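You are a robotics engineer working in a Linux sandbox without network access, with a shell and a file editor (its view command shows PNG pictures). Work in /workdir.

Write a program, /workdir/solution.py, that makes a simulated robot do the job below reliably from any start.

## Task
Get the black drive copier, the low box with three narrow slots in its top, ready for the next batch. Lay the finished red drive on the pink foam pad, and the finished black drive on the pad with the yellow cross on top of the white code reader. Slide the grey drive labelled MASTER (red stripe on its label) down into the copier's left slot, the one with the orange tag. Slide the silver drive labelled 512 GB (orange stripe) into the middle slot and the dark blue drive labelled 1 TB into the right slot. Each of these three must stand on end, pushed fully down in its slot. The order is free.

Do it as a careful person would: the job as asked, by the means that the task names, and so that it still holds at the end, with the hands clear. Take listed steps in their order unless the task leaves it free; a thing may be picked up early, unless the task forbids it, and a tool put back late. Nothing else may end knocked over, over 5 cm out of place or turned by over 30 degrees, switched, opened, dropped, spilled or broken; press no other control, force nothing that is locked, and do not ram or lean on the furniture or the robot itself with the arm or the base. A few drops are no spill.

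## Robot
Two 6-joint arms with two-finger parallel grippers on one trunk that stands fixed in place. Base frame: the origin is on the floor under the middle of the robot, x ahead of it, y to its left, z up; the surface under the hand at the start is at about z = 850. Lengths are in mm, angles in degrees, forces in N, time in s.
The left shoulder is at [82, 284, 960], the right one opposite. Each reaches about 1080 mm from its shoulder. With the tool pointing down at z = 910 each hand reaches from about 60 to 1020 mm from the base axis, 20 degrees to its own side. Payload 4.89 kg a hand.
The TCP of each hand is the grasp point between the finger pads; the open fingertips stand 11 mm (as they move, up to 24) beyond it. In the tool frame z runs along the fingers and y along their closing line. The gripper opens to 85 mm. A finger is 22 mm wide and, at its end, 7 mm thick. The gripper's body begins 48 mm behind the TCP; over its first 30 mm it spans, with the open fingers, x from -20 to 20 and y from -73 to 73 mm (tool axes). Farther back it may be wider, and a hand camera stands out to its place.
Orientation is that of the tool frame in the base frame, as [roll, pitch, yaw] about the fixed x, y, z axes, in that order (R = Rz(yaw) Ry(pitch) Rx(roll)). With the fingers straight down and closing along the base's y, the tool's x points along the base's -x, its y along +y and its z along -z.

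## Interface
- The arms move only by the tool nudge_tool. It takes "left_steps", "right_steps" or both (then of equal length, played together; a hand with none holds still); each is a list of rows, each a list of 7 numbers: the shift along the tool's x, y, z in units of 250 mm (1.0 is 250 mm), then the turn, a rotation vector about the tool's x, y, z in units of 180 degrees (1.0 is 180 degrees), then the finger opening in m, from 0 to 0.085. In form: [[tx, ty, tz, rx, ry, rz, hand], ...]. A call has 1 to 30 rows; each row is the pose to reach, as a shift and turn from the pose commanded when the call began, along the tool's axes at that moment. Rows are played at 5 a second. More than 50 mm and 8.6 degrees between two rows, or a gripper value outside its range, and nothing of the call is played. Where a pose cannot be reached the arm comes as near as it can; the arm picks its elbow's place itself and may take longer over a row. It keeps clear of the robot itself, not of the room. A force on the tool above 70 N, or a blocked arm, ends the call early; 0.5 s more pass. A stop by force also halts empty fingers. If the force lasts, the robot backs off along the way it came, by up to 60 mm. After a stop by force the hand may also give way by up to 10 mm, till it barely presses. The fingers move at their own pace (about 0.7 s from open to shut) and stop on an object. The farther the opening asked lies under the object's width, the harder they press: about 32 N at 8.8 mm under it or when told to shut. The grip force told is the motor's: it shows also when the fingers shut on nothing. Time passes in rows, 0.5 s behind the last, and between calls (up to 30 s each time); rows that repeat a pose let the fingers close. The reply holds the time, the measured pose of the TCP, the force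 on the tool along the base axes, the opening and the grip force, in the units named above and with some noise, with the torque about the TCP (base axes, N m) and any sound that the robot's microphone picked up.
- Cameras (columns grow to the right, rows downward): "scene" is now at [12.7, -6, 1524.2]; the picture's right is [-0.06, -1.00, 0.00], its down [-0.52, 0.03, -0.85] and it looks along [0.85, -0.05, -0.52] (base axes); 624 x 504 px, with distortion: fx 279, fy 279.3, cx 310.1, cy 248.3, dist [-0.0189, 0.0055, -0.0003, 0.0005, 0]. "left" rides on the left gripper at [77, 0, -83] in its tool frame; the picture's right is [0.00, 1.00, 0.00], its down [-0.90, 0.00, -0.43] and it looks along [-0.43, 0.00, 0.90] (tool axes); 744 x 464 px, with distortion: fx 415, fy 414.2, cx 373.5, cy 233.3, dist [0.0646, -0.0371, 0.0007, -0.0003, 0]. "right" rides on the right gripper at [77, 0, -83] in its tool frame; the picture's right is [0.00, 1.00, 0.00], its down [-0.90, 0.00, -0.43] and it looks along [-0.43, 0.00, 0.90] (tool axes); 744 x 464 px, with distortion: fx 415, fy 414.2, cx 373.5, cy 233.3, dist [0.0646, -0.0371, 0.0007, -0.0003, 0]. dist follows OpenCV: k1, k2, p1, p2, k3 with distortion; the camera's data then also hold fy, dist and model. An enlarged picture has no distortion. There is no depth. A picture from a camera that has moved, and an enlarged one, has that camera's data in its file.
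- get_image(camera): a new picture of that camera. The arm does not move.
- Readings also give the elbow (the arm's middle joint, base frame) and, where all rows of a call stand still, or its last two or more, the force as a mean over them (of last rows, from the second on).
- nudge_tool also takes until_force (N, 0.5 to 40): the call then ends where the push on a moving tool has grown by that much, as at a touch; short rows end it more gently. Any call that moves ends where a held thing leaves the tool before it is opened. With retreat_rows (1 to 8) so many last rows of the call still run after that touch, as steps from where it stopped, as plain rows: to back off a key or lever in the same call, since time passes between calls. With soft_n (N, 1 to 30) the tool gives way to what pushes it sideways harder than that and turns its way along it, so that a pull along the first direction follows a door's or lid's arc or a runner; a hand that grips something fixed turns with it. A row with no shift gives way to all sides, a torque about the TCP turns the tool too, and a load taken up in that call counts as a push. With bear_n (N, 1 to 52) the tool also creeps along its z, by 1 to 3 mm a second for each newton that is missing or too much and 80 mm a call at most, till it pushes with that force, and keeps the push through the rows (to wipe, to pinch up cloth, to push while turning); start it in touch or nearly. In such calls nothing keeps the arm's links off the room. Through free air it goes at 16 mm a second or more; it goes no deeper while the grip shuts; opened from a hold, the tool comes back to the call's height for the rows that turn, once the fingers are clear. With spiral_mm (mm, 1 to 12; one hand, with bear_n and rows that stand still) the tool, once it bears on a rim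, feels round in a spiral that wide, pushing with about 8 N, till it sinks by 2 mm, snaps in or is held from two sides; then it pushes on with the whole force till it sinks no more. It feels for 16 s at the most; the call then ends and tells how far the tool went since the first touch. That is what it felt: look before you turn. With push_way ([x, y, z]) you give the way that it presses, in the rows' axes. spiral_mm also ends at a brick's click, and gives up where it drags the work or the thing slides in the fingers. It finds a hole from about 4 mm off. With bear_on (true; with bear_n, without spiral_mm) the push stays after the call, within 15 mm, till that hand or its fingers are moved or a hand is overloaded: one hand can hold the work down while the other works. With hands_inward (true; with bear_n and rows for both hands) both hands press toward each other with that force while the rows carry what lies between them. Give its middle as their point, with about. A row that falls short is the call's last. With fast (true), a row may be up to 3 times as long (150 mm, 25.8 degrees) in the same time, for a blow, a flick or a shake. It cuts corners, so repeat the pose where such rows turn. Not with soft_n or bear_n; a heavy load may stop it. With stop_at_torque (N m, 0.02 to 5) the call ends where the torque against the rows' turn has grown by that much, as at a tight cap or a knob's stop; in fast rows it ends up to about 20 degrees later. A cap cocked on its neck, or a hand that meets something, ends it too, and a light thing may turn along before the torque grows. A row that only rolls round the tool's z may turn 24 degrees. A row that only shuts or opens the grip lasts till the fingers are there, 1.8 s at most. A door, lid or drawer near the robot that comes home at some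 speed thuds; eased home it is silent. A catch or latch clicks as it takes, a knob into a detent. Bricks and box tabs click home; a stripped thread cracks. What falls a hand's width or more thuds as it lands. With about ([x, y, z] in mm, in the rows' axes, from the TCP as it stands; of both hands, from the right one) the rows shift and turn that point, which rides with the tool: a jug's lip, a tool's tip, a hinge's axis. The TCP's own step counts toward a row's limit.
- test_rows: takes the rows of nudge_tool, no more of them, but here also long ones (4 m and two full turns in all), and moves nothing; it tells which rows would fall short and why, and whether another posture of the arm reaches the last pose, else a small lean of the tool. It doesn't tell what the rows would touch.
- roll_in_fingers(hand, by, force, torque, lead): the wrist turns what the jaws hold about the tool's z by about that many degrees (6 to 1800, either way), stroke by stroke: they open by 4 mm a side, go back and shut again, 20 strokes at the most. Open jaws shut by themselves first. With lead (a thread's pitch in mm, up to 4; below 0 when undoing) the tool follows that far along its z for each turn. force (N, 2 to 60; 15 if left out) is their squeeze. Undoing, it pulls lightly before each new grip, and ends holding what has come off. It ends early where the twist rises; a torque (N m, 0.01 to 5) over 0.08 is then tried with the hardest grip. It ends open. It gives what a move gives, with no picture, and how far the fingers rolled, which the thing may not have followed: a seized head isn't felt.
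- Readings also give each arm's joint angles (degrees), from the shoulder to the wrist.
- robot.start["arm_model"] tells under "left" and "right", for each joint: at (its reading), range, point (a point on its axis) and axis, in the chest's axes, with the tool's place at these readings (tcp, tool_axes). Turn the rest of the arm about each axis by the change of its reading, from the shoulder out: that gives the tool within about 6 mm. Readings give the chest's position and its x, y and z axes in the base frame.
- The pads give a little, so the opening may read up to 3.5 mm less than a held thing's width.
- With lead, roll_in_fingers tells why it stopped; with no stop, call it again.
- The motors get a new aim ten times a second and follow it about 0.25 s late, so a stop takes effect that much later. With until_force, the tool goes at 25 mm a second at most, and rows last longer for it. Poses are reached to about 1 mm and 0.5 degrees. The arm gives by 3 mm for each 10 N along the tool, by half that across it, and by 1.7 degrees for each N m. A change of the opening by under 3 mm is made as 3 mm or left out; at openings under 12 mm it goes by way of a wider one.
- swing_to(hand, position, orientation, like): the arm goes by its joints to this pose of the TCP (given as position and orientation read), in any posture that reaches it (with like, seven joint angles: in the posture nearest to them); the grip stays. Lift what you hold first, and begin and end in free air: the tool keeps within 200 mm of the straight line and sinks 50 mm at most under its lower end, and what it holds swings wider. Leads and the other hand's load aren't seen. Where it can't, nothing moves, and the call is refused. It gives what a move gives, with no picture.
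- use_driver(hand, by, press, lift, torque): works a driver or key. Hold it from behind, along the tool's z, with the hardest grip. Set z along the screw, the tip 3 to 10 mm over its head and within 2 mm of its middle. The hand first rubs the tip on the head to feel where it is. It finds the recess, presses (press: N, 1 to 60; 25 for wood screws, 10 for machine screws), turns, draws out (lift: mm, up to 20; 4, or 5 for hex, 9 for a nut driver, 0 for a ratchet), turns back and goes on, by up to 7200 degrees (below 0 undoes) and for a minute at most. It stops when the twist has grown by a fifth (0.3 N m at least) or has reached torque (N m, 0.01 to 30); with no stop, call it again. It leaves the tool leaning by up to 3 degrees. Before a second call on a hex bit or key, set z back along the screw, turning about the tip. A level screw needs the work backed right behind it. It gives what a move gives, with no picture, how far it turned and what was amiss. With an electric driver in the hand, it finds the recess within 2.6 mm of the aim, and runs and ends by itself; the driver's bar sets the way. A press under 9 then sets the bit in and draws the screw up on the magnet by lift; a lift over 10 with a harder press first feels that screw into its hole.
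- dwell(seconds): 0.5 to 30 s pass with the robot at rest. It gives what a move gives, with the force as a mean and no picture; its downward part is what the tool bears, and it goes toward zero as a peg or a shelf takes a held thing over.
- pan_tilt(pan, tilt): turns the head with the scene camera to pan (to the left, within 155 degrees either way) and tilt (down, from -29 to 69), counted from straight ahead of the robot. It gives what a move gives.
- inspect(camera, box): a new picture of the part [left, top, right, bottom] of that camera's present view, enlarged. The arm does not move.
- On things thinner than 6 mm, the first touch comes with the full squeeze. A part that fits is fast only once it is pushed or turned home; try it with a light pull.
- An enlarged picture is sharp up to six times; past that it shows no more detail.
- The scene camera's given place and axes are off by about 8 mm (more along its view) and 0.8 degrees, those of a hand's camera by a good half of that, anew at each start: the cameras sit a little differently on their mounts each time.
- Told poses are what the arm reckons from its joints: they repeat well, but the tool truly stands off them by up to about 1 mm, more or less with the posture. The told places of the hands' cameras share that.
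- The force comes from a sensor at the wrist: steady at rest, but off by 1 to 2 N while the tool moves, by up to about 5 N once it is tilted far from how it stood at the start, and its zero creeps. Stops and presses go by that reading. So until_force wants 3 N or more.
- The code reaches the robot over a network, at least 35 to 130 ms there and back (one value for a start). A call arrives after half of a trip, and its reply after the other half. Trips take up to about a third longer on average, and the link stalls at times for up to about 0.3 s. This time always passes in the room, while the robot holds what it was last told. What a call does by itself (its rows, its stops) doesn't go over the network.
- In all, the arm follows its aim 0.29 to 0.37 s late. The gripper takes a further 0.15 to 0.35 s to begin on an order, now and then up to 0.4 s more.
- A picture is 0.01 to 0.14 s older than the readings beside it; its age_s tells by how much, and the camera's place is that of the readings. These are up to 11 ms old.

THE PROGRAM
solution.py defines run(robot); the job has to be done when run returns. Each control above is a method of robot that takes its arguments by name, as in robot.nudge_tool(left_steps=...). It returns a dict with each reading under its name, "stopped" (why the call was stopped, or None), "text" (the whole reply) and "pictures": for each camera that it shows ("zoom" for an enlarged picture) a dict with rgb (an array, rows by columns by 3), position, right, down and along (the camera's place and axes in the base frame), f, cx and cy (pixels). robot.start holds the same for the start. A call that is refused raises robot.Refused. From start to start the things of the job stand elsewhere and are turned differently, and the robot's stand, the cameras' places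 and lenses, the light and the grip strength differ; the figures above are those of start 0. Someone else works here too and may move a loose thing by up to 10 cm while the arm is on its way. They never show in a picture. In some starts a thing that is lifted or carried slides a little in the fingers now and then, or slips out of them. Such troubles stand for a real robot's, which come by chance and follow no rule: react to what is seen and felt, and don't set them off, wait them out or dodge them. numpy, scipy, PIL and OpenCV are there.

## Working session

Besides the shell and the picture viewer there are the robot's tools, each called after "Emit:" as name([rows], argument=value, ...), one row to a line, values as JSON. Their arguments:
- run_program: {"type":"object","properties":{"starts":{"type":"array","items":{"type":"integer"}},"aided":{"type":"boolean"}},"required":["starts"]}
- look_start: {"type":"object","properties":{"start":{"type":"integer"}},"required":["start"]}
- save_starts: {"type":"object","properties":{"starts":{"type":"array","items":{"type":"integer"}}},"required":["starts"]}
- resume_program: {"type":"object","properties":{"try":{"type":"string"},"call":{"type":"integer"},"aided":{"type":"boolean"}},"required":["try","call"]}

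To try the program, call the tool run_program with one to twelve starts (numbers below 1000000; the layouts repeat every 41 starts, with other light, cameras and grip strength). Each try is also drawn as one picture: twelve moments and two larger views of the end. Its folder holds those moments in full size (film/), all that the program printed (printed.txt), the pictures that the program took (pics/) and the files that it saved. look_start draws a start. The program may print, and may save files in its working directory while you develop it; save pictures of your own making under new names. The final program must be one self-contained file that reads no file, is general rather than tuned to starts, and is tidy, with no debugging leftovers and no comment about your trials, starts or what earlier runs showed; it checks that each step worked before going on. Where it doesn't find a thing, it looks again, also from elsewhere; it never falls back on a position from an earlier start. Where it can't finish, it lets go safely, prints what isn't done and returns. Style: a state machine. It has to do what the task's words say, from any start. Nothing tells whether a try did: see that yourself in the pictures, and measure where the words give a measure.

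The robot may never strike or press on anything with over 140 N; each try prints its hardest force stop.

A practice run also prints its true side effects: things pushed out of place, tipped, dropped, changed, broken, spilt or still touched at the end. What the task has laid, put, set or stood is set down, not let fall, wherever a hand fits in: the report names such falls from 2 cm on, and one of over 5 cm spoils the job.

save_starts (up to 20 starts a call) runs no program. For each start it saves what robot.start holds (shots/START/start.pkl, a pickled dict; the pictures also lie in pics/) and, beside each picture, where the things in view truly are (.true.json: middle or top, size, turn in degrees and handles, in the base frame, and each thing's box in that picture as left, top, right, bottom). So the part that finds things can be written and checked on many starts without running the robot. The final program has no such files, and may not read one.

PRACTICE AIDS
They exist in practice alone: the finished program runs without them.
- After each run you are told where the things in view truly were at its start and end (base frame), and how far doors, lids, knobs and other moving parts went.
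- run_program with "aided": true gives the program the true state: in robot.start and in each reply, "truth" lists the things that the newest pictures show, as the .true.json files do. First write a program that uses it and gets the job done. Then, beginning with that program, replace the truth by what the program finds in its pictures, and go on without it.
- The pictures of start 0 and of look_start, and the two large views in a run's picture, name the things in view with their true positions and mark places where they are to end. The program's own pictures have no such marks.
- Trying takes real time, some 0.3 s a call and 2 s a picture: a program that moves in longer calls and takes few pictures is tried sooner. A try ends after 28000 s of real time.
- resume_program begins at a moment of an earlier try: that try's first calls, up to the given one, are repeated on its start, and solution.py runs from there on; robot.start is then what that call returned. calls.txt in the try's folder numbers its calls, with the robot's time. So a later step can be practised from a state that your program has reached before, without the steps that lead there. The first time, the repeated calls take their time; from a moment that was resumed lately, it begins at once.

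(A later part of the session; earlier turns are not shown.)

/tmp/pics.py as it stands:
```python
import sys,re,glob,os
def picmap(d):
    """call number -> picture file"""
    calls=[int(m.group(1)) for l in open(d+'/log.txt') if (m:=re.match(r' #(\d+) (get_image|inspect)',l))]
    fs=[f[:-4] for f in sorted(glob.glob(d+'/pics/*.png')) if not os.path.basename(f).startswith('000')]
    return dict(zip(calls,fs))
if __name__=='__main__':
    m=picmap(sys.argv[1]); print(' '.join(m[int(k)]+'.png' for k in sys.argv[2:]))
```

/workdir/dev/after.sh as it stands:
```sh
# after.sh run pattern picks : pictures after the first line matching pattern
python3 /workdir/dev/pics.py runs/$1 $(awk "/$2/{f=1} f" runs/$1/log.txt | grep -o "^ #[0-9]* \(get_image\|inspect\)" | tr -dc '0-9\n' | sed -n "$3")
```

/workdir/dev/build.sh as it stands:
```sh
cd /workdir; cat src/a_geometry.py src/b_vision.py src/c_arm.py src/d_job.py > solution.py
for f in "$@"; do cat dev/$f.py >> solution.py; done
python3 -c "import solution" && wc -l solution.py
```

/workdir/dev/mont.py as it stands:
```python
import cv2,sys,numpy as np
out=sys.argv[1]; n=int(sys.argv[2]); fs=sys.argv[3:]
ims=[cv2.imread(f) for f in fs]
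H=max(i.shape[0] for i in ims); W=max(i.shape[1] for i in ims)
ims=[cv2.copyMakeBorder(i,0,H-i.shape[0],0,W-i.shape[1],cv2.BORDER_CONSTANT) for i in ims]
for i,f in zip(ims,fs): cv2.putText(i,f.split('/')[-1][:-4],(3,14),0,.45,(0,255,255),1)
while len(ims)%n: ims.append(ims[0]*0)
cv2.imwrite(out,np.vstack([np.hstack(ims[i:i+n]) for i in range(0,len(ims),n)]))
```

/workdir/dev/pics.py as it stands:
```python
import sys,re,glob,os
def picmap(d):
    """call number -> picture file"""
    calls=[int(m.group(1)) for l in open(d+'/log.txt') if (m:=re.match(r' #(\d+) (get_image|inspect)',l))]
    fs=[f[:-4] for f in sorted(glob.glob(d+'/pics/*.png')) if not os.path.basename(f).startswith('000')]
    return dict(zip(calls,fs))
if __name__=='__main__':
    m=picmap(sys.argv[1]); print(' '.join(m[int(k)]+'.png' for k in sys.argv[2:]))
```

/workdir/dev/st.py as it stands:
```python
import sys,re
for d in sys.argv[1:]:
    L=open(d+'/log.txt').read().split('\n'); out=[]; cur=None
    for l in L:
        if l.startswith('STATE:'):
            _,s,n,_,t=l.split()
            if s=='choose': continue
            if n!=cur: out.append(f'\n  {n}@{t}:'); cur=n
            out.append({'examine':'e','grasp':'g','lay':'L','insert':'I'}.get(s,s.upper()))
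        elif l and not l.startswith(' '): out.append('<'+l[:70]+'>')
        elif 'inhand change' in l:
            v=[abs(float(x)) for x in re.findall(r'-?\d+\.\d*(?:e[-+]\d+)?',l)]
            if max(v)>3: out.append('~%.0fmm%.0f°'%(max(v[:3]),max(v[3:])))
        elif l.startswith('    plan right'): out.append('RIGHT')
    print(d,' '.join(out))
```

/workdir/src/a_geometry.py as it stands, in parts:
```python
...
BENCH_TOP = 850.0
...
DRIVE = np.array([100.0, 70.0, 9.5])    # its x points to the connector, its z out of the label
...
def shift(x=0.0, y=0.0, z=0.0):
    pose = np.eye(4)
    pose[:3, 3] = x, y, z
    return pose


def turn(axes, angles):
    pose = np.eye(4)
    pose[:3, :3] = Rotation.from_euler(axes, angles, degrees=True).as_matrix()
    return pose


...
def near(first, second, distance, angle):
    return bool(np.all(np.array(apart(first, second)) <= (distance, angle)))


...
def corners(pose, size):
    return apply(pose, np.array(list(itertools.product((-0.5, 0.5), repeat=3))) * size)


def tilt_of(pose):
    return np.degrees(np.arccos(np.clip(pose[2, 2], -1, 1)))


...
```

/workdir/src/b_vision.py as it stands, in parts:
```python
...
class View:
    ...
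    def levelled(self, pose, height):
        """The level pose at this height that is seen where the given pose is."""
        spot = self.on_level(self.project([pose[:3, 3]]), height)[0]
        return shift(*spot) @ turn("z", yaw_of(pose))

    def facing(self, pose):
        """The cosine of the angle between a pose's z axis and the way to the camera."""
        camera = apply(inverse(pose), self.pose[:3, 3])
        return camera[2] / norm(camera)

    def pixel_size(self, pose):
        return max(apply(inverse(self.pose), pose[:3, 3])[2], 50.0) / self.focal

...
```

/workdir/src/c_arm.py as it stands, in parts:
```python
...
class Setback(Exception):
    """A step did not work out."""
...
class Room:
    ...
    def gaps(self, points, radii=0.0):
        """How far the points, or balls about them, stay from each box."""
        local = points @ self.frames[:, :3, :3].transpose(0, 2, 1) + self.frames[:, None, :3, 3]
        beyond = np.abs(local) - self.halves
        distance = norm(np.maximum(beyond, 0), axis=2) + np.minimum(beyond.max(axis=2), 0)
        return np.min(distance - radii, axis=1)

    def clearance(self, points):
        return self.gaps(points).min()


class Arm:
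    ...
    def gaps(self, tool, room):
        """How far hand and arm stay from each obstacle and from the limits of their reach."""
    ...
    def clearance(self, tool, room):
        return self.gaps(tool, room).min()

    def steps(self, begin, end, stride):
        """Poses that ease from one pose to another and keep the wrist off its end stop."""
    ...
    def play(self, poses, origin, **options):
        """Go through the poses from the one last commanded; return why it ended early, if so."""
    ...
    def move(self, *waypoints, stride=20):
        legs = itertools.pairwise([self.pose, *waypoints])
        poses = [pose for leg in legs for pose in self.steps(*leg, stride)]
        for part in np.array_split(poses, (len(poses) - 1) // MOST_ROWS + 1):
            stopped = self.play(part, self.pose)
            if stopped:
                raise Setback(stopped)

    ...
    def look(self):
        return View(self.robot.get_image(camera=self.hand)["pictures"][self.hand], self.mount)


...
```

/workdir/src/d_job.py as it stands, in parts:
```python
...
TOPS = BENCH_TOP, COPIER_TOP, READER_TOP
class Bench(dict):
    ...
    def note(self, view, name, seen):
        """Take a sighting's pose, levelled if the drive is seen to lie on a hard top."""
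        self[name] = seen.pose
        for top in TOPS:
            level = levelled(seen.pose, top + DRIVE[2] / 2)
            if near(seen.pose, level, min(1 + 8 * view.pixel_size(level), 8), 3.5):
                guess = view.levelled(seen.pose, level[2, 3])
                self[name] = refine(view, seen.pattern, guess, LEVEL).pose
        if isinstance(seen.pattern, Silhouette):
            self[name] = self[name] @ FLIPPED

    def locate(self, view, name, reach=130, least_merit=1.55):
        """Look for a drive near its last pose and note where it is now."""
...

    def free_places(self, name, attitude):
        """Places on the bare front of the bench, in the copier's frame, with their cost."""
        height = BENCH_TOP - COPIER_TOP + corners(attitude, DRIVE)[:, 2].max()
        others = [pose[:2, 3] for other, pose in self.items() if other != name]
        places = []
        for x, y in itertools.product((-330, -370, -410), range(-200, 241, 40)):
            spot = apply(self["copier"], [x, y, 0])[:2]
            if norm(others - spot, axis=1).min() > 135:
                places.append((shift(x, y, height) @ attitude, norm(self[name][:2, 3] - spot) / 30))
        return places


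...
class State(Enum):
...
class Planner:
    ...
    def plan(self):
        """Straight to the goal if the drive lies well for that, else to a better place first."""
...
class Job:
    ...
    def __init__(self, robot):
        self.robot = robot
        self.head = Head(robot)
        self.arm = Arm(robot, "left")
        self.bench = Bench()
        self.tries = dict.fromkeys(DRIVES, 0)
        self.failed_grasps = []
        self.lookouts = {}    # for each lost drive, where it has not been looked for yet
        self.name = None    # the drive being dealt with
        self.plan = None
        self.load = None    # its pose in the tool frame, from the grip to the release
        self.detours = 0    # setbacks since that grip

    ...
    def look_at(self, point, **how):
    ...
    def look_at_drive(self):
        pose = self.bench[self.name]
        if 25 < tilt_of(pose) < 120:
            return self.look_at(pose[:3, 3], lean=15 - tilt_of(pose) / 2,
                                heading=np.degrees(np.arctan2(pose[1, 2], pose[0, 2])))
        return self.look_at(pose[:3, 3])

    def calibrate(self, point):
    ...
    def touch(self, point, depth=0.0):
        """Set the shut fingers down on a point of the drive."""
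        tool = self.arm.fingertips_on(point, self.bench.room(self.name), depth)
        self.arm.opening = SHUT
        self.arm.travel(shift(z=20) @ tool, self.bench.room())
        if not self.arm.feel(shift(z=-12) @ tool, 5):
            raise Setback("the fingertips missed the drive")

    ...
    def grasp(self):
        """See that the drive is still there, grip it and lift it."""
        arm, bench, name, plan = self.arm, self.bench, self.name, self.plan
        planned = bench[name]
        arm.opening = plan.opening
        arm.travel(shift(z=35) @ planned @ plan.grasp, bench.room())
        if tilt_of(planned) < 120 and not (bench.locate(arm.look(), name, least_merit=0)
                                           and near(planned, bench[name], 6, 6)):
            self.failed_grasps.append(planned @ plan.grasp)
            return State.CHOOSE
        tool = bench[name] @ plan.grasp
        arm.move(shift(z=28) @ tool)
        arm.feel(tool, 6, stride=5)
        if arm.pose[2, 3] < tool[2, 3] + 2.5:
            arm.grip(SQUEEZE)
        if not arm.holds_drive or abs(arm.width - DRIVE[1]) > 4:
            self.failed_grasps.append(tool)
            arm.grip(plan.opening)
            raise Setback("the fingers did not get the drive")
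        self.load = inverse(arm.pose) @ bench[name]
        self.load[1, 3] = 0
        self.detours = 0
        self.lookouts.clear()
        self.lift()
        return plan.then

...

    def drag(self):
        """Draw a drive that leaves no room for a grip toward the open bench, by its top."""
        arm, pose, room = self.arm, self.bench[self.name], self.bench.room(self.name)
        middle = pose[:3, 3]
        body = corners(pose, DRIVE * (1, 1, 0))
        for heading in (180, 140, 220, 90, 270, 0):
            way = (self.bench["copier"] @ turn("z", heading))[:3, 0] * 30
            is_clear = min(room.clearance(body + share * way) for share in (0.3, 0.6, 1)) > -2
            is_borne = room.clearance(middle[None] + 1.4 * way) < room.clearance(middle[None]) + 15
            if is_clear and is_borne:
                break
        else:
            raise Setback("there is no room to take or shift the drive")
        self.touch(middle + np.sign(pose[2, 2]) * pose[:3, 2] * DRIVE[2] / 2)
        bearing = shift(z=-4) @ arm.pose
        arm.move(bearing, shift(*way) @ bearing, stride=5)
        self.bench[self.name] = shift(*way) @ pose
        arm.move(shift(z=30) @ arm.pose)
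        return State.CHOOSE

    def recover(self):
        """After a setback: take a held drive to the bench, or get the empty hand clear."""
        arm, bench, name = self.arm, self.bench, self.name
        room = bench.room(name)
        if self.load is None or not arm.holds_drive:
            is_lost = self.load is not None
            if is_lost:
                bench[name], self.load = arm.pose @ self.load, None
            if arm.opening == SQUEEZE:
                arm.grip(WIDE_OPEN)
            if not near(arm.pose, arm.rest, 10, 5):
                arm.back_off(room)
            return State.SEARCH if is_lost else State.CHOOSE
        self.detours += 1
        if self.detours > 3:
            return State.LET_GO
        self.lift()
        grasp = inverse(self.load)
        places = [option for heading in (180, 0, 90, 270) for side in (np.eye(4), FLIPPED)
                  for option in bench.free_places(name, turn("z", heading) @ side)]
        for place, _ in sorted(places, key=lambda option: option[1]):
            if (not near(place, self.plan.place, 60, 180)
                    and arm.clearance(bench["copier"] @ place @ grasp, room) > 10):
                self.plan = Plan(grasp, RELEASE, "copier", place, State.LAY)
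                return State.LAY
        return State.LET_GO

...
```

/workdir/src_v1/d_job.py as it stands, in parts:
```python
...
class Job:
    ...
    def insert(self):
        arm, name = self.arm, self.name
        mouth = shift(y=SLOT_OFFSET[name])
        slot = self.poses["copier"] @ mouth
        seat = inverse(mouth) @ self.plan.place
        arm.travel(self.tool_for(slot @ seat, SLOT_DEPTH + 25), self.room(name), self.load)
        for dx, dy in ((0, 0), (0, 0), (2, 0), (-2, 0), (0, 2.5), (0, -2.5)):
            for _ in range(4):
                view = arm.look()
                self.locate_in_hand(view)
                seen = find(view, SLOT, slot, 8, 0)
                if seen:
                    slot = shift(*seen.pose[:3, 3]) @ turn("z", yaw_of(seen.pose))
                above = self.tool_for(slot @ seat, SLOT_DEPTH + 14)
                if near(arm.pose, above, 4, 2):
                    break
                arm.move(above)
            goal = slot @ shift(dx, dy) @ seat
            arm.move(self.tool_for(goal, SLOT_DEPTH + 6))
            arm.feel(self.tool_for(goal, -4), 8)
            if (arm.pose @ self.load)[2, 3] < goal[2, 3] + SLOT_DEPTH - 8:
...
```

```bash
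cd /workdir && python3 - <<'E'
def rep(a,b):
    global s
    assert s.count(a)==1,(s.count(a),a)
    s=s.replace(a,b)
p='src/d_job.py'; s=open(p).read()
rep('''        self[name] = seen.pose
        for top in TOPS:
            level = levelled(seen.pose, top + DRIVE[2] / 2)
            if near(seen.pose, level, min(1 + 8 * view.pixel_size(level), 8), 3.5):
                guess = view.levelled(seen.pose, level[2, 3])
''','''        sunk = max(BENCH_TOP - corners(seen.pose, DRIVE)[:, 2].min(), 0)
        to_camera = view.pose[:3, 3] - seen.pose[:3, 3]
        self[name] = pose = shift(*to_camera * sunk / to_camera[2]) @ seen.pose
        for top in TOPS:
            level = levelled(pose, top + DRIVE[2] / 2)
            if near(pose, level, min(1 + 8 * view.pixel_size(level), 8), 3.5):
                guess = view.levelled(pose, level[2, 3])
''')
rep('''        return self.look_at(pose[:3, 3])
''','''        return self.look_at(pose[:3, 3], distance=190 if tilt_of(pose) < 120 else 230)
''')
rep('''        if tilt_of(planned) < 120 and not (bench.locate(arm.look(), name, least_merit=0)
                                           and near(planned, bench[name], 6, 6)):
            self.failed_grasps.append(planned @ plan.grasp)
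''','''        view = arm.look()
        is_missing = not bench.locate(view, name, least_merit=0) and view.facing(planned) > 0.3
        if is_missing or not near(planned, bench[name], 6, 6):
            self.failed_grasps.append(planned @ plan.grasp)
''')
a=s.index('    def drag(self)'); b=s.index('    def recover(self)')
s=s[:a]+'''    def drag(self):
        """Draw a drive that leaves no room for a grip toward the open bench, by its top."""
        arm, pose = self.arm, self.bench[self.name]
        ways = self.bench.open_ways(self.name, 30)
        if not ways:
            raise Setback("there is no room to take or shift the drive")
        stuck = sum(near(pose, earlier, 10, 180) for earlier in self.dragged_from)
        way = shift(*ways[stuck % len(ways)])
        self.dragged_from.append(pose)
        self.touch(pose[:3, 3] + np.sign(pose[2, 2]) * pose[:3, 2] * DRIVE[2] / 2)
        bearing = shift(z=-4) @ arm.pose
        arm.play([bearing, *arm.steps(bearing, way @ bearing, 4)], arm.pose, until_force=25)
        self.bench[self.name] = way @ pose
        arm.move(shift(z=30) @ arm.pose)
        return State.CHOOSE

'''+s[b:]
rep('''    def free_places(self''','''    def open_ways(self, name, length):
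        """The shifts of this length by which a drive can slide without meeting or leaving things."""
        room, middle = self.room(name), self[name][None, :3, 3]
        body = corners(self[name], DRIVE * (1, 1, 0))
        least = np.minimum(room.gaps(body), 0) - 2
        ways = [(self["copier"] @ turn("z", heading))[:3, 0] * length
                for heading in (180, 140, 220, 90, 270, 0)]
        return [way for way in ways
                if all(np.all(room.gaps(body + share * way) > least) for share in (0.3, 0.6, 1))
                and room.clearance(middle + 1.4 * way) < room.clearance(middle) + 15]

    def free_places(self''')
open(p,'w').write(s)
E
sed -n '/def locate(/,/def pick_out/p' src/d_job.py | head -20 >/dev/null; sh dev/build.sh tail fault3
```

```text
1568 solution.py
```

```bash
cd /workdir && python3 - <<'E'
def rep(a,b):
    global s
    assert s.count(a)==1,(s.count(a),a)
    s=s.replace(a,b)
p='src/d_job.py'; s=open(p).read()
rep('''        is_missing = not bench.locate(view, name, least_merit=0) and view.facing(planned) > 0.3
        if is_missing or not near(planned, bench[name], 6, 6):
''','''        is_seen = tilt_of(planned) < 120 and bench.locate(view, name, least_merit=0)
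        is_missing = not is_seen and view.facing(planned) > 0.3
        if is_missing or not near(planned, bench[name], 6, 6):
''')
rep('''        self.failed_grasps = []
''','''        self.failed_grasps = []
        self.dragged_from = []
''')
open(p,'w').write(s)
E
sh dev/build.sh tail fault3
```

```text
1570 solution.py
```

Emit:
run_program(starts=[1025,1036,1067,1072,1075,1081,1086,1090], aided=true)

```text
start 1025: the program ran to its end; ended at 605 s after 343 calls; force stops 0; side effects: pen main was pushed out of place; picture: runs/022_start1025/film.png
truly, at the start (base frame, mm): solid-state drive middle [863.0, 73.0, 935.0], turned -90.0 degrees; antistatic foam pad middle [668.0, -30.0, 863.0]; solid-state drive middle [863.0, -37.0, 935.0], turned -90.0 degrees; code reader pad top [685.0, -341.0, 912.0], turned -90.0 degrees; solid-state drive middle [611.0, 315.0, 855.0], turned 135.0 degrees; solid-state drive middle [669.0, 195.0, 855.0], turned -1.0 degrees; solid-state drive middle [627.0, 83.0, 855.0], turned 151.0 degrees; code reader scan button middle [609.0, -372.0, 886.0], slid to -0.0 (shut 0.0, open 2.0); pen middle [692.0, -136.0, 855.0], turned -4.0 degrees; drive copier power switch middle [764.0, -72.0, 885.0], turned to 7.0 degrees (shut -7.0, open 7.0); solvent dispenser middle [780.0, 314.0, 894.0], turned -90.0 degrees; drive copier mode dial middle [760.0, 107.0, 891.0], turned to -60.0 degrees (shut -60.0, open 60.0); cleanroom wiper middle [677.0, 459.0, 853.0], its own corners [[621.0, 510.0, 851.0], [619.0, 505.0, 851.0], [624.0, 503.0, 852.0], [631.0, 507.0, 854.0]], 30% lying open; test bench cards drawer middle [472.0, -159.0, 667.0], slid to 0.0 (shut 0.0, open 380.0)
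truly, at the end (base frame, mm): solid-state drive middle [667.0, -30.0, 880.0], turned 2.0 degrees; antistatic foam pad middle [668.0, -30.0, 863.0]; solid-state drive middle [686.0, -341.0, 917.0], turned 178.0 degrees; code reader pad top [685.0, -341.0, 912.0], turned -90.0 degrees; solid-state drive middle [865.0, 183.0, 940.0], turned 179.0 degrees; drive copier source slot top [864.0, 183.0, 890.0], turned -90.0 degrees; solid-state drive middle [863.0, 73.0, 940.0], turned -1.0 degrees; drive copier middle slot top [863.0, 73.0, 890.0], turned -90.0 degrees; solid-state drive middle [862.0, -36.0, 940.0], turned -3.0 degrees; code reader scan button middle [609.0, -372.0, 886.0], slid to -0.0 (shut 0.0, open 2.0)
truly, parts that move: code reader scan button slides from 0 (shut) to 2 (open) mm: -0 at the start, -0 to -0 on the way, -0 at the end; drive copier power switch turns from -7 (shut) to 7 (open) degrees: 7 at the start, 7 to 7 on the way, 7 at the end; drive copier mode dial turns from -60 (shut) to 60 (open) degrees: -60 at the start, -60 to -59.9 on the way, -59.9 at the end; test bench cards drawer slides from 0 (shut) to 380 (open) mm: 0 at the start, 0 to 0 on the way, 0 at the end; drive copier start button slides from 0 (shut) to 2 (open) mm: -0 at the start, -0 to -0 on the way, -0 at the end; drive copier stop button slides from 0 (shut) to 2 (open) mm: -0 at the start, -0 to -0 on the way, -0 at the end; desiccator nitrogen valve turns from 0 (shut) to 90 (open) degrees: -0 at the start, -0 to -0 on the way, -0 at the end; desiccator power switch turns from -7 (shut) to 7 (open) degrees: 7 at the start, 7 to 7 on the way, 7 at the end
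FAULT red 15 of 22
LAY (red): the drive left the fingers
FAULT black 12 of 23
LAY (black): the drive left the fingers
FAULT silver 14 of 19
INSERT (silver): the drive left the fingers
INSERT (silver): the drive left the fingers
FAULT blue 18 of 21
INSERT (blue): the drive left the fingers
FAULT master 11 of 25
INSERT (master): the drive left the fingers
All five drives are in place.

start 1036: the program ran to its end; ended at 817 s after 412 calls; force stops 0; side effects: drive was dropped, not set down; solid-state drive was let fall 7 cm into its place; picture: runs/022_start1036/film.png
truly, at the start (base frame, mm): solid-state drive middle [855.0, 44.0, 935.0], turned -96.0 degrees; antistatic foam pad middle [651.0, -40.0, 863.0]; solid-state drive middle [844.0, -65.0, 935.0], turned -96.0 degrees; code reader pad top [638.0, -350.0, 912.0], turned -96.0 degrees; solid-state drive middle [644.0, 330.0, 855.0], turned -164.0 degrees; solid-state drive middle [641.0, 200.0, 855.0], turned -59.0 degrees; solid-state drive middle [611.0, 65.0, 855.0], turned -173.0 degrees; code reader scan button middle [559.0, -374.0, 886.0], slid to -0.0 (shut 0.0, open 2.0); pen middle [664.0, -147.0, 855.0], turned -10.0 degrees; drive copier power switch middle [743.0, -90.0, 885.0], turned to 7.0 degrees (shut -7.0, open 7.0); drive copier stop button middle [752.0, -18.0, 896.0], slid to -0.0 (shut 0.0, open 2.0); solvent dispenser middle [796.0, 292.0, 894.0], turned -96.0 degrees; drive copier start button middle [757.0, 23.0, 896.0], slid to -0.0 (shut 0.0, open 2.0); drive copier mode dial middle [755.0, 88.0, 891.0], turned to -60.0 degrees (shut -60.0, open 60.0); cleanroom wiper middle [707.0, 446.0, 853.0], its own corners [[656.0, 503.0, 851.0], [654.0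, 497.0, 851.0], [658.0, 495.0, 852.0], [665.0, 498.0, 854.0]], 30% lying open
truly, at the end (base frame, mm): solid-state drive middle [650.0, -40.0, 880.0], turned -4.0 degrees; antistatic foam pad middle [651.0, -40.0, 863.0]; solid-state drive middle [672.0, -166.0, 855.0], turned 10.0 degrees; code reader pad top [638.0, -350.0, 912.0], turned -96.0 degrees; solid-state drive middle [867.0, 154.0, 940.0], turned -6.0 degrees; drive copier source slot top [867.0, 154.0, 890.0], turned -96.0 degrees; solid-state drive middle [856.0, 44.0, 940.0], turned -6.0 degrees; drive copier middle slot top [855.0, 44.0, 890.0], turned -96.0 degrees; solid-state drive middle [844.0, -65.0, 940.0], turned -9.0 degrees; code reader scan button middle [559.0, -374.0, 886.0], slid to -0.0 (shut 0.0, open 2.0)
truly, parts that move: code reader scan button slides from 0 (shut) to 2 (open) mm: -0 at the start, -0 to -0 on the way, -0 at the end; drive copier power switch turns from -7 (shut) to 7 (open) degrees: 7 at the start, 7 to 7 on the way, 7 at the end; drive copier stop button slides from 0 (shut) to 2 (open) mm: -0 at the start, -0 to -0 on the way, -0 at the end; drive copier start button slides from 0 (shut) to 2 (open) mm: -0 at the start, -0 to -0 on the way, -0 at the end; drive copier mode dial turns from -60 (shut) to 60 (open) degrees: -60 at the start, -60 to -60 on the way, -60 at the end; desiccator nitrogen valve turns from 0 (shut) to 90 (open) degrees: -0 at the start, -0 to -0 on the way, -0 at the end; desiccator power switch turns from -7 (shut) to 7 (open) degrees: 7 at the start, 7 to 7 on the way, 7 at the end; test bench cards drawer slides from 0 (shut) to 380 (open) mm: 0 at the start, 0 to 0 on the way, 0 at the end
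FAULT red 10 of 22
LAY (red): the drive left the fingers
FAULT black 13 of 23
LAY (black): the drive left the fingers
GRASP (black): the fingers did not get the drive
GRASP (black): the fingers did not get the drive
GRASP (black): the fingers did not get the drive
GRASP (black): the fingers did not get the drive
FAULT silver 14 of 19
INSERT (silver): the drive left the fingers
FAULT blue 5 of 21
INSERT (blue): the drive left the fingers
FAULT master 12 of 19
INSERT (master): the drive left the fingers
LAY (master): the drive left the fingers
Not in place: black

start 1067: the program ran to its end; ended at 728 s after 381 calls; force stops 0; side effects: none; picture: runs/022_start1067/film.png
truly, at the start (base frame, mm): solid-state drive middle [840.0, 83.0, 935.0], turned -92.0 degrees; antistatic foam pad middle [641.0, -14.0, 863.0]; solid-state drive middle [836.0, -27.0, 935.0], turned -92.0 degrees; code reader pad top [649.0, -325.0, 912.0], turned -92.0 degrees; solid-state drive middle [599.0, 341.0, 855.0], turned -58.0 degrees; solid-state drive middle [669.0, 203.0, 855.0], turned -16.0 degrees; solid-state drive middle [578.0, 100.0, 855.0], turned -15.0 degrees; pen middle [662.0, -120.0, 855.0], turned -6.0 degrees; code reader scan button middle [572.0, -354.0, 886.0], slid to -0.0 (shut 0.0, open 2.0); drive copier power switch middle [737.0, -59.0, 885.0], turned to 7.0 degrees (shut -7.0, open 7.0); desiccator door middle [870.0, 505.0, 1114.0], turned to 0.0 degrees (shut 0.0, open 105.0); solvent dispenser middle [765.0, 326.0, 894.0], turned -92.0 degrees; drive copier stop button middle [741.0, 14.0, 896.0], slid to -0.0 (shut 0.0, open 2.0); cleanroom wiper middle [667.0, 475.0, 853.0], its own corners [[612.0, 527.0, 851.0],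 [610.0, 522.0, 851.0], [614.0, 520.0, 852.0], [621.0, 524.0, 854.0]], 30% lying open; drive copier start button middle [743.0, 55.0, 896.0], slid to -0.0 (shut 0.0, open 2.0); desiccator nitrogen valve middle [833.0, 375.0, 900.0], turned to -0.0 degrees (shut 0.0, open 90.0)
truly, at the end (base frame, mm): solid-state drive middle [641.0, -14.0, 880.0], turned -2.0 degrees; antistatic foam pad middle [641.0, -14.0, 863.0]; solid-state drive middle [648.0, -326.0, 917.0], turned -93.0 degrees; code reader pad top [649.0, -325.0, 912.0], turned -92.0 degrees; solid-state drive middle [844.0, 193.0, 940.0], turned 178.0 degrees; drive copier source slot top [844.0, 193.0, 890.0], turned -92.0 degrees; solid-state drive middle [840.0, 83.0, 940.0], turned -92.0 degrees; drive copier middle slot top [840.0, 83.0, 890.0], turned -92.0 degrees; solid-state drive middle [835.0, -27.0, 940.0], turned -2.0 degrees; code reader scan button middle [572.0, -354.0, 886.0], slid to -0.0 (shut 0.0, open 2.0)
truly, parts that move: code reader scan button slides from 0 (shut) to 2 (open) mm: -0 at the start, -0 to -0 on the way, -0 at the end; drive copier power switch turns from -7 (shut) to 7 (open) degrees: 7 at the start, 7 to 7 on the way, 7 at the end; desiccator door turns from 0 (shut) to 105 (open) degrees: 0 at the start, 0 to 0 on the way, 0 at the end; drive copier stop button slides from 0 (shut) to 2 (open) mm: -0 at the start, -0 to -0 on the way, -0 at the end; drive copier start button slides from 0 (shut) to 2 (open) mm: -0 at the start, -0 to -0 on the way, -0 at the end; desiccator nitrogen valve turns from 0 (shut) to 90 (open) degrees: -0 at the start, -0 to -0 on the way, -0 at the end; drive copier mode dial turns from -60 (shut) to 60 (open) degrees: -60 at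 the start, -60 to -60 on the way, -60 at the end; desiccator power switch turns from -7 (shut) to 7 (open) degrees: 7 at the start, 7 to 7 on the way, 7 at the end
FAULT red 4 of 22
LAY (red): the drive left the fingers
FAULT black 15 of 23
LAY (black): the drive left the fingers
LAY (silver): the drive left the fingers
FAULT silver 10 of 21
INSERT (silver): the drive left the fingers
GRASP (blue): the drive left the fingers
LAY (blue): the drive left the fingers
FAULT blue 13 of 21
INSERT (blue): the drive left the fingers
INSERT (blue): the drive left the fingers
FAULT master 10 of 20
INSERT (master): the drive left the fingers
All five drives are in place.

start 1072: the program ran to its end; ended at 672 s after 368 calls; force stops 0; side effects: none; picture: runs/022_start1072/film.png
truly, at the start (base frame, mm): solid-state drive middle [857.0, 25.0, 935.0], turned -92.0 degrees; antistatic foam pad middle [658.0, -73.0, 863.0]; solid-state drive middle [853.0, -85.0, 935.0], turned -92.0 degrees; code reader pad top [667.0, -383.0, 912.0], turned -92.0 degrees; solid-state drive middle [654.0, 307.0, 855.0], turned 167.0 degrees; solid-state drive middle [676.0, 185.0, 855.0], turned 79.0 degrees; solid-state drive middle [598.0, 49.0, 855.0], turned 48.0 degrees; code reader scan button middle [590.0, -413.0, 886.0], slid to -0.0 (shut 0.0, open 2.0); pen middle [679.0, -179.0, 855.0], turned -6.0 degrees; drive copier power switch middle [753.0, -117.0, 885.0], turned to 7.0 degrees (shut -7.0, open 7.0); drive copier stop button middle [758.0, -44.0, 896.0], slid to -0.0 (shut 0.0, open 2.0); drive copier start button middle [760.0, -3.0, 896.0], slid to -0.0 (shut 0.0, open 2.0); solvent dispenser middle [780.0, 268.0, 894.0], turned -92.0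 degrees; cleanroom wiper middle [681.0, 416.0, 853.0], its own corners [[626.0, 469.0, 851.0], [624.0, 464.0, 851.0], [629.0, 462.0, 852.0], [636.0, 465.0, 854.0]], 30% lying open; desiccator door middle [885.0, 448.0, 1114.0], turned to 0.0 degrees (shut 0.0, open 105.0); drive copier mode dial middle [754.0, 62.0, 891.0], turned to -60.0 degrees (shut -60.0, open 60.0)
truly, at the end (base frame, mm): solid-state drive middle [656.0, -72.0, 880.0], turned 0.0 degrees; antistatic foam pad middle [658.0, -72.0, 863.0]; solid-state drive middle [669.0, -382.0, 917.0], turned -91.0 degrees; code reader pad top [667.0, -383.0, 912.0], turned -92.0 degrees; solid-state drive middle [861.0, 136.0, 940.0], turned -2.0 degrees; drive copier source slot top [860.0, 135.0, 890.0], turned -92.0 degrees; solid-state drive middle [857.0, 25.0, 940.0], turned -180.0 degrees; drive copier middle slot top [857.0, 25.0, 890.0], turned -92.0 degrees; solid-state drive middle [853.0, -84.0, 940.0], turned 178.0 degrees; code reader scan button middle [590.0, -413.0, 886.0], slid to -0.0 (shut 0.0, open 2.0); memory card middle [649.0, 533.0, 852.0], turned -82.0 degrees
truly, parts that move: code reader scan button slides from 0 (shut) to 2 (open) mm: -0 at the start, -0 to -0 on the way, -0 at the end; drive copier power switch turns from -7 (shut) to 7 (open) degrees: 7 at the start, 7 to 7 on the way, 7 at the end; drive copier stop button slides from 0 (shut) to 2 (open) mm: -0 at the start, -0 to -0 on the way, -0 at the end; drive copier start button slides from 0 (shut) to 2 (open) mm: -0 at the start, -0 to -0 on the way, -0 at the end; desiccator door turns from 0 (shut) to 105 (open) degrees: 0 at the start, 0 to 0 on the way, 0 at the end; drive copier mode dial turns from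 -60 (shut) to 60 (open) degrees: -60 at the start, -60 to -60 on the way, -60 at the end; desiccator nitrogen valve turns from 0 (shut) to 90 (open) degrees: -0 at the start, -0 to -0 on the way, -0 at the end; desiccator power switch turns from -7 (shut) to 7 (open) degrees: 7 at the start, 7 to 7 on the way, 7 at the end
FAULT red 18 of 22
LAY (red): the drive left the fingers
FAULT black 17 of 18
LAY (black): the drive left the fingers
FAULT silver 14 of 21
INSERT (silver): the drive left the fingers
FAULT blue 4 of 21
INSERT (blue): the drive left the fingers
LAY (blue): the drive left the fingers
INSERT (blue): the drive left the fingers
FAULT master 19 of 21
INSERT (master): the drive left the fingers
LAY (master): the drive left the fingers
All five drives are in place.

start 1075: the program ran to its end; ended at 573 s after 342 calls; force stops 0; side effects: none; picture: runs/022_start1075/film.png
truly, at the start (base frame, mm): solid-state drive middle [809.0, 132.0, 935.0], turned -85.0 degrees; antistatic foam pad middle [625.0, 10.0, 863.0]; solid-state drive middle [819.0, 23.0, 935.0], turned -85.0 degrees; code reader pad top [673.0, -297.0, 912.0], turned -85.0 degrees; solid-state drive middle [542.0, 361.0, 855.0], turned 153.0 degrees; solid-state drive middle [549.0, 240.0, 855.0], turned -167.0 degrees; solid-state drive middle [618.0, 97.0, 855.0], turned 6.0 degrees; solvent dispenser middle [703.0, 364.0, 894.0], turned -85.0 degrees; pen middle [659.0, -92.0, 855.0], turned 1.0 degrees; desiccator door middle [784.0, 555.0, 1114.0], turned to 0.0 degrees (shut 0.0, open 105.0); code reader scan button middle [600.0, -336.0, 886.0], slid to -0.0 (shut 0.0, open 2.0); drive copier power switch middle [725.0, -22.0, 885.0], turned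 to 7.0 degrees (shut -7.0, open 7.0); drive copier mode dial middle [703.0, 156.0, 891.0], turned to -60.0 degrees (shut -60.0, open 60.0); desiccator nitrogen valve middle [765.0, 421.0, 900.0], turned to -0.0 degrees (shut 0.0, open 90.0); cleanroom wiper middle [587.0, 498.0, 853.0], its own corners [[525.0, 544.0, 851.0], [524.0, 538.0, 851.0], [529.0, 537.0, 852.0], [535.0, 541.0, 854.0]], 30% lying open; drive copier stop button middle [721.0, 51.0, 896.0], slid to -0.0 (shut 0.0, open 2.0)
truly, at the end (base frame, mm): solid-state drive middle [624.0, 10.0, 880.0], turned 7.0 degrees; antistatic foam pad middle [625.0, 10.0, 863.0]; solid-state drive middle [671.0, -295.0, 917.0], turned -175.0 degrees; code reader pad top [673.0, -297.0, 912.0], turned -85.0 degrees; solid-state drive middle [799.0, 241.0, 940.0], turned -141.0 degrees; drive copier source slot top [800.0, 242.0, 890.0], turned -85.0 degrees; solid-state drive middle [810.0, 133.0, 940.0], turned -174.0 degrees; drive copier middle slot top [809.0, 132.0, 890.0], turned -85.0 degrees; solid-state drive middle [819.0, 23.0, 940.0], turned -175.0 degrees; code reader scan button middle [600.0, -336.0, 886.0], slid to -0.0 (shut 0.0, open 2.0); cleanroom wiper middle [587.0, 498.0, 853.0], its own corners [[525.0, 544.0, 851.0], [524.0, 538.0, 851.0], [529.0, 537.0, 852.0], [535.0, 541.0, 854.0]], 30% lying open; memory card middle [540.0, 610.0, 852.0], turned -75.0 degrees; desiccator door middle [784.0, 555.0, 1114.0], turned to 0.0 degrees (shut 0.0, open 105.0); flash drive middle [596.0, 605.0, 855.0], turned -93.0 degrees
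truly, parts that move: desiccator door turns from 0 (shut) to 105 (open) degrees: 0 at the start, 0 to 0 on the way, 0 at the end; code reader scan button slides from 0 (shut) to 2 (open) mm: -0 at the start, -0 to -0 on the way, -0 at the end; drive copier power switch turns from -7 (shut) to 7 (open) degrees: 7 at the start, 7 to 7 on the way, 7 at the end; drive copier mode dial turns from -60 (shut) to 60 (open) degrees: -60 at the start, -60 to -60 on the way, -60 at the end; desiccator nitrogen valve turns from 0 (shut) to 90 (open) degrees: -0 at the start, -0 to -0 on the way, -0 at the end; drive copier stop button slides from 0 (shut) to 2 (open) mm: -0 at the start, -0 to -0 on the way, -0 at the end; drive copier start button slides from 0 (shut) to 2 (open) mm: -0 at the start, -0 to -0 on the way, -0 at the end; desiccator power switch turns from -7 (shut) to 7 (open) degrees: 7 at the start, 7 to 7 on the way, 7 at the end
FAULT red 10 of 16
LAY (red): the drive left the fingers
FAULT black 12 of 18
LAY (black): the drive left the fingers
FAULT silver 9 of 21
INSERT (silver): the drive left the fingers
FAULT blue 15 of 21
INSERT (blue): the drive left the fingers
FAULT master 12 of 20
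INSERT (master): the drive left the fingers
All five drives are in place.

start 1081: the program ran to its end; ended at 638 s after 371 calls; force stops 0; side effects: none; picture: runs/022_start1081/film.png
truly, at the start (base frame, mm): solid-state drive middle [844.0, 202.0, 935.0], turned -84.0 degrees; antistatic foam pad middle [660.0, 78.0, 863.0]; solid-state drive middle [855.0, 92.0, 935.0], turned -84.0 degrees; code reader pad top [710.0, -229.0, 912.0], turned -84.0 degrees; solid-state drive middle [631.0, 434.0, 855.0], turned -15.0 degrees; solid-state drive middle [601.0, 302.0, 855.0], turned -169.0 degrees; solid-state drive middle [600.0, 180.0, 855.0], turned 130.0 degrees; solvent dispenser middle [736.0, 432.0, 894.0], turned -84.0 degrees; drive copier mode dial middle [737.0, 224.0, 891.0], turned to -60.0 degrees (shut -60.0, open 60.0); cleanroom wiper middle [618.0, 566.0, 853.0], its own corners [[557.0, 611.0, 851.0], [556.0, 605.0, 851.0], [561.0, 604.0, 852.0], [567.0, 608.0, 854.0]], 30% lying open
truly, at the end (base frame, mm): solid-state drive middle [660.0, 78.0, 880.0], turned -173.0 degrees; antistatic foam pad middle [660.0, 78.0, 863.0]; solid-state drive middle [713.0, -230.0, 917.0], turned -175.0 degrees; code reader pad top [710.0, -229.0, 912.0], turned -84.0 degrees; solid-state drive middle [833.0, 311.0, 940.0], turned 15.0 degrees; drive copier source slot top [833.0, 311.0, 890.0], turned -84.0 degrees; solid-state drive middle [844.0, 201.0, 940.0], turned -146.0 degrees; drive copier middle slot top [844.0, 202.0, 890.0], turned -84.0 degrees; solid-state drive middle [855.0, 92.0, 940.0], turned 12.0 degrees; cleanroom wiper middle [618.0, 566.0, 853.0], its own corners [[557.0, 611.0, 851.0], [556.0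, 605.0, 851.0], [561.0, 604.0, 852.0], [567.0, 608.0, 854.0]], 30% lying open
truly, parts that move: drive copier mode dial turns from -60 (shut) to 60 (open) degrees: -60 at the start, -60 to -59.5 on the way, -59.5 at the end; drive copier start button slides from 0 (shut) to 2 (open) mm: -0 at the start, -0 to -0 on the way, -0 at the end; drive copier stop button slides from 0 (shut) to 2 (open) mm: -0 at the start, -0 to -0 on the way, -0 at the end; desiccator nitrogen valve turns from 0 (shut) to 90 (open) degrees: -0 at the start, -0 to -0 on the way, -0 at the end; drive copier power switch turns from -7 (shut) to 7 (open) degrees: 7 at the start, 7 to 7 on the way, 7 at the end; desiccator power switch turns from -7 (shut) to 7 (open) degrees: 7 at the start, 7 to 7 on the way, 7 at the end; desiccator door turns from 0 (shut) to 105 (open) degrees: 0 at the start, 0 to 0 on the way, 0 at the end; test bench cards drawer slides from 0 (shut) to 380 (open) mm: 0 at the start, 0 to 0 on the way, 0 at the end
FAULT red 7 of 22
LAY (red): the drive left the fingers
FAULT black 9 of 23
LAY (black): the drive left the fingers
FAULT silver 11 of 20
INSERT (silver): the drive left the fingers
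FAULT blue 7 of 21
INSERT (blue): the drive left the fingers
FAULT master 5 of 19
INSERT (master): the drive left the fingers
All five drives are in place.

start 1086: the program ran to its end; ended at 575 s after 326 calls; force stops 0; side effects: none; picture: runs/022_start1086/film.png
truly, at the start (base frame, mm): solid-state drive middle [833.0, 15.0, 935.0], turned -96.0 degrees; antistatic foam pad middle [628.0, -70.0, 863.0]; solid-state drive middle [822.0, -95.0, 935.0], turned -96.0 degrees; code reader pad top [617.0, -381.0, 912.0], turned -96.0 degrees; solid-state drive middle [641.0, 274.0, 855.0], turned -3.0 degrees; solid-state drive middle [662.0, 154.0, 855.0], turned 159.0 degrees; solid-state drive middle [582.0, 38.0, 855.0], turned -59.0 degrees; solvent dispenser middle [772.0, 262.0, 894.0], turned -96.0 degrees; drive copier mode dial middle [733.0, 58.0, 891.0], turned to -60.0 degrees (shut -60.0, open 60.0); desiccator nitrogen valve middle [844.0, 307.0, 900.0], turned to -0.0 degrees (shut 0.0, open 90.0); drive copier start button middle [734.0, -7.0, 896.0], slid to -0.0 (shut 0.0, open 2.0); cleanroom wiper middle [684.0, 416.0, 853.0], its own corners [[632.0, 473.0, 851.0], [630.0, 467.0, 851.0], [634.0, 465.0, 852.0], [642.0, 468.0, 854.0]], 30% lying open; pen middle [643.0, -177.0, 855.0], turned -10.0 degrees; desiccator door middle [889.0, 435.0, 1114.0], turned to 0.0 degrees (shut 0.0, open 105.0); code reader scan button middle [539.0, -405.0, 886.0], slid to -0.0 (shut 0.0, open 2.0); drive copier stop button middle [730.0, -48.0, 896.0], slid to -0.0 (shut 0.0, open 2.0)
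truly, at the end (base frame, mm): solid-state drive middle [628.0, -70.0, 880.0], turned -3.0 degrees; antistatic foam pad middle [628.0, -70.0, 863.0]; solid-state drive middle [616.0, -379.0, 917.0], turned 174.0 degrees; code reader pad top [617.0, -381.0, 912.0], turned -96.0 degrees; solid-state drive middle [845.0, 124.0, 940.0], turned -6.0 degrees; drive copier source slot top [844.0, 124.0, 890.0], turned -96.0 degrees; solid-state drive middle [833.0, 15.0, 940.0], turned -6.0 degrees; drive copier middle slot top [833.0, 15.0, 890.0], turned -96.0 degrees; solid-state drive middle [821.0, -95.0, 940.0], turned 173.0 degrees; code reader scan button middle [539.0, -405.0, 886.0], slid to -0.0 (shut 0.0, open 2.0)
truly, parts that move: drive copier mode dial turns from -60 (shut) to 60 (open) degrees: -60 at the start, -60 to -60 on the way, -60 at the end; desiccator nitrogen valve turns from 0 (shut) to 90 (open) degrees: -0 at the start, -0 to -0 on the way, -0 at the end; drive copier start button slides from 0 (shut) to 2 (open) mm: -0 at the start, -0 to -0 on the way, -0 at the end; desiccator door turns from 0 (shut) to 105 (open) degrees: 0 at the start, 0 to 0 on the way, 0 at the end; code reader scan button slides from 0 (shut) to 2 (open) mm: -0 at the start, -0 to -0 on the way, -0 at the end; drive copier stop button slides from 0 (shut) to 2 (open) mm: -0 at the start, -0 to -0 on the way, -0 at the end; drive copier power switch turns from -7 (shut) to 7 (open) degrees: 7 at the start, 7 to 7 on the way, 7 at the end; test bench cards drawer slides from 0 (shut) to 380 (open) mm: 0 at the start, 0 to 0 on the way, 0 at the end
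FAULT red 19 of 22
LAY (red): the drive left the fingers
FAULT black 12 of 23
LAY (black): the drive left the fingers
FAULT silver 19 of 21
INSERT (silver): the drive left the fingers
FAULT blue 16 of 21
INSERT (blue): the drive left the fingers
FAULT master 18 of 19
INSERT (master): regripped
All five drives are in place.

start 1090: the program ran to its end; ended at 1288 s after 389 calls; force stops 0; side effects: none; picture: runs/022_start1090/film.png
truly, at the start (base frame, mm): solid-state drive middle [803.0, 86.0, 935.0], turned -93.0 degrees; antistatic foam pad middle [602.0, -8.0, 863.0]; solid-state drive middle [797.0, -24.0, 935.0], turned -93.0 degrees; code reader pad top [605.0, -319.0, 912.0], turned -93.0 degrees; solid-state drive middle [574.0, 348.0, 855.0], turned 125.0 degrees; solid-state drive middle [640.0, 217.0, 855.0], turned -92.0 degrees; solid-state drive middle [615.0, 84.0, 855.0], turned 15.0 degrees; desiccator door middle [840.0, 507.0, 1114.0], turned to 0.0 degrees (shut 0.0, open 105.0); solvent dispenser middle [731.0, 330.0, 894.0], turned -93.0 degrees; pen middle [621.0, -115.0, 855.0], turned -7.0 degrees; cleanroom wiper middle [636.0, 480.0, 853.0], its own corners [[582.0, 534.0, 851.0], [580.0, 529.0, 851.0], [585.0, 527.0, 852.0], [592.0, 530.0, 854.0]], 30% lying open; code reader scan button middle [527.0, -347.0, 886.0], slid to -0.0 (shut 0.0, open 2.0); drive copier power switch middle [697.0, -54.0, 885.0], turned to 7.0 degrees (shut -7.0, open 7.0); desiccator nitrogen valve middle [801.0, 378.0, 900.0], turned to -0.0 degrees (shut 0.0, open 90.0); drive copier stop button middle [703.0, 18.0, 896.0], slid to -0.0 (shut 0.0, open 2.0); antistatic brush middle [760.0, 485.0, 857.0], turned -90.0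 degrees
truly, at the end (base frame, mm): solid-state drive middle [581.0, -31.0, 880.0], turned 158.0 degrees; antistatic foam pad middle [581.0, -32.0, 863.0]; solid-state drive middle [604.0, -318.0, 917.0], turned 177.0 degrees; code reader pad top [605.0, -319.0, 912.0], turned -93.0 degrees; solid-state drive middle [809.0, 196.0, 940.0], turned -6.0 degrees; solid-state drive middle [663.0, 80.0, 864.0], turned 81.0 degrees; solid-state drive middle [613.0, 76.0, 855.0], turned 16.0 degrees; code reader scan button middle [527.0, -347.0, 886.0], slid to -0.0 (shut 0.0, open 2.0); cleanroom wiper middle [636.0, 480.0, 853.0], its own corners [[582.0, 534.0, 851.0], [580.0, 529.0, 851.0], [585.0, 527.0, 852.0], [592.0, 530.0, 854.0]], 30% lying open; memory card middle [606.0, 597.0, 852.0], turned -83.0 degrees
truly, parts that move: desiccator door turns from 0 (shut) to 105 (open) degrees: 0 at the start, 0 to 0 on the way, 0 at the end; code reader scan button slides from 0 (shut) to 2 (open) mm: -0 at the start, -0 to -0 on the way, -0 at the end; drive copier power switch turns from -7 (shut) to 7 (open) degrees: 7 at the start, 7 to 7 on the way, 7 at the end; desiccator nitrogen valve turns from 0 (shut) to 90 (open) degrees: -0 at the start, -0 to -0 on the way, -0 at the end; drive copier stop button slides from 0 (shut) to 2 (open) mm: -0 at the start, -0 to -0 on the way, -0 at the end; drive copier start button slides from 0 (shut) to 2 (open) mm: -0 at the start, -0 to -0 on the way, -0 at the end; drive copier mode dial turns from -60 (shut) to 60 (open) degrees: -60 at the start, -60 to -59.9 on the way, -60 at the end; desiccator power switch turns from -7 (shut) to 7 (open) degrees: 7 at the start, 7 to 7 on the way, 7 at the end
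FAULT red 19 of 22
LAY (red): the drive left the fingers
FAULT black 13 of 23
LAY (black): the drive left the fingers
FAULT silver 16 of 20
INSERT (silver): the drive left the fingers
GRASP (blue): the fingers did not get the drive
FAULT master 12 of 20
INSERT (master): the drive left the fingers
Not in place: silver, blue
```

```bash
cd /workdir && python3 dev/st.py runs/022_start1025 runs/022_start1036 runs/022_start1090 | sed 's/<[A-Z]* ([a-z]*): the drive left the fingers>/<slip>/g; s/<GRASP ([a-z]*): the fingers did not get the drive>/<nogrip>/g' | cut -c1-330 | grep "runs\|black\|silver.*16 of"; python3 dev/mont.py view/m.png 3 $(sh dev/after.sh 022_start1025 "FAULT black" '1p;3p') $(sh dev/after.sh 022_start1036 "FAULT black" '1p;12p') $(sh dev/after.sh 022_start1090 "FAULT silver" '1p;12p'); python3 -c "
import cv2; i=cv2.imread('view/m.png'); cv2.imwrite('view/m.png',cv2.resize(i,None,fx=.75,fy=.75,interpolation=cv2.INTER_AREA))"
```

```text
runs/022_start1025 
  black@151.3: e g L <FAULT black 12 of 23> <slip> RECOVER SEARCH e g L e g L 
runs/022_start1036 
  black@154.9: e g L <FAULT black 13 of 23> <slip> RECOVER SEARCH e DRAG e DRAG e DRAG e SEARCH e DRAG e DRAG e DRAG e DRAG e DRAG e g <nogrip> RECOVER e g <nogrip> RECOVER e g <nogrip> RECOVER e g <nogrip> RECOVER 
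  master@647.2: e g L e g I <FAULT master 12 of 19> <slip> RECOVER SEARCH e g L <slip> RECOVER SEARCH e g e SEARCH e g I PRESS CHECK <Not in place: black>
runs/022_start1090 
  black@166.5: e g L <FAULT black 13 of 23> <slip> RECOVER SEARCH e DRAG e g L e g L 
  silver@277.0: e g L e g I <FAULT silver 16 of 20> <slip> RECOVER SEARCH 
```

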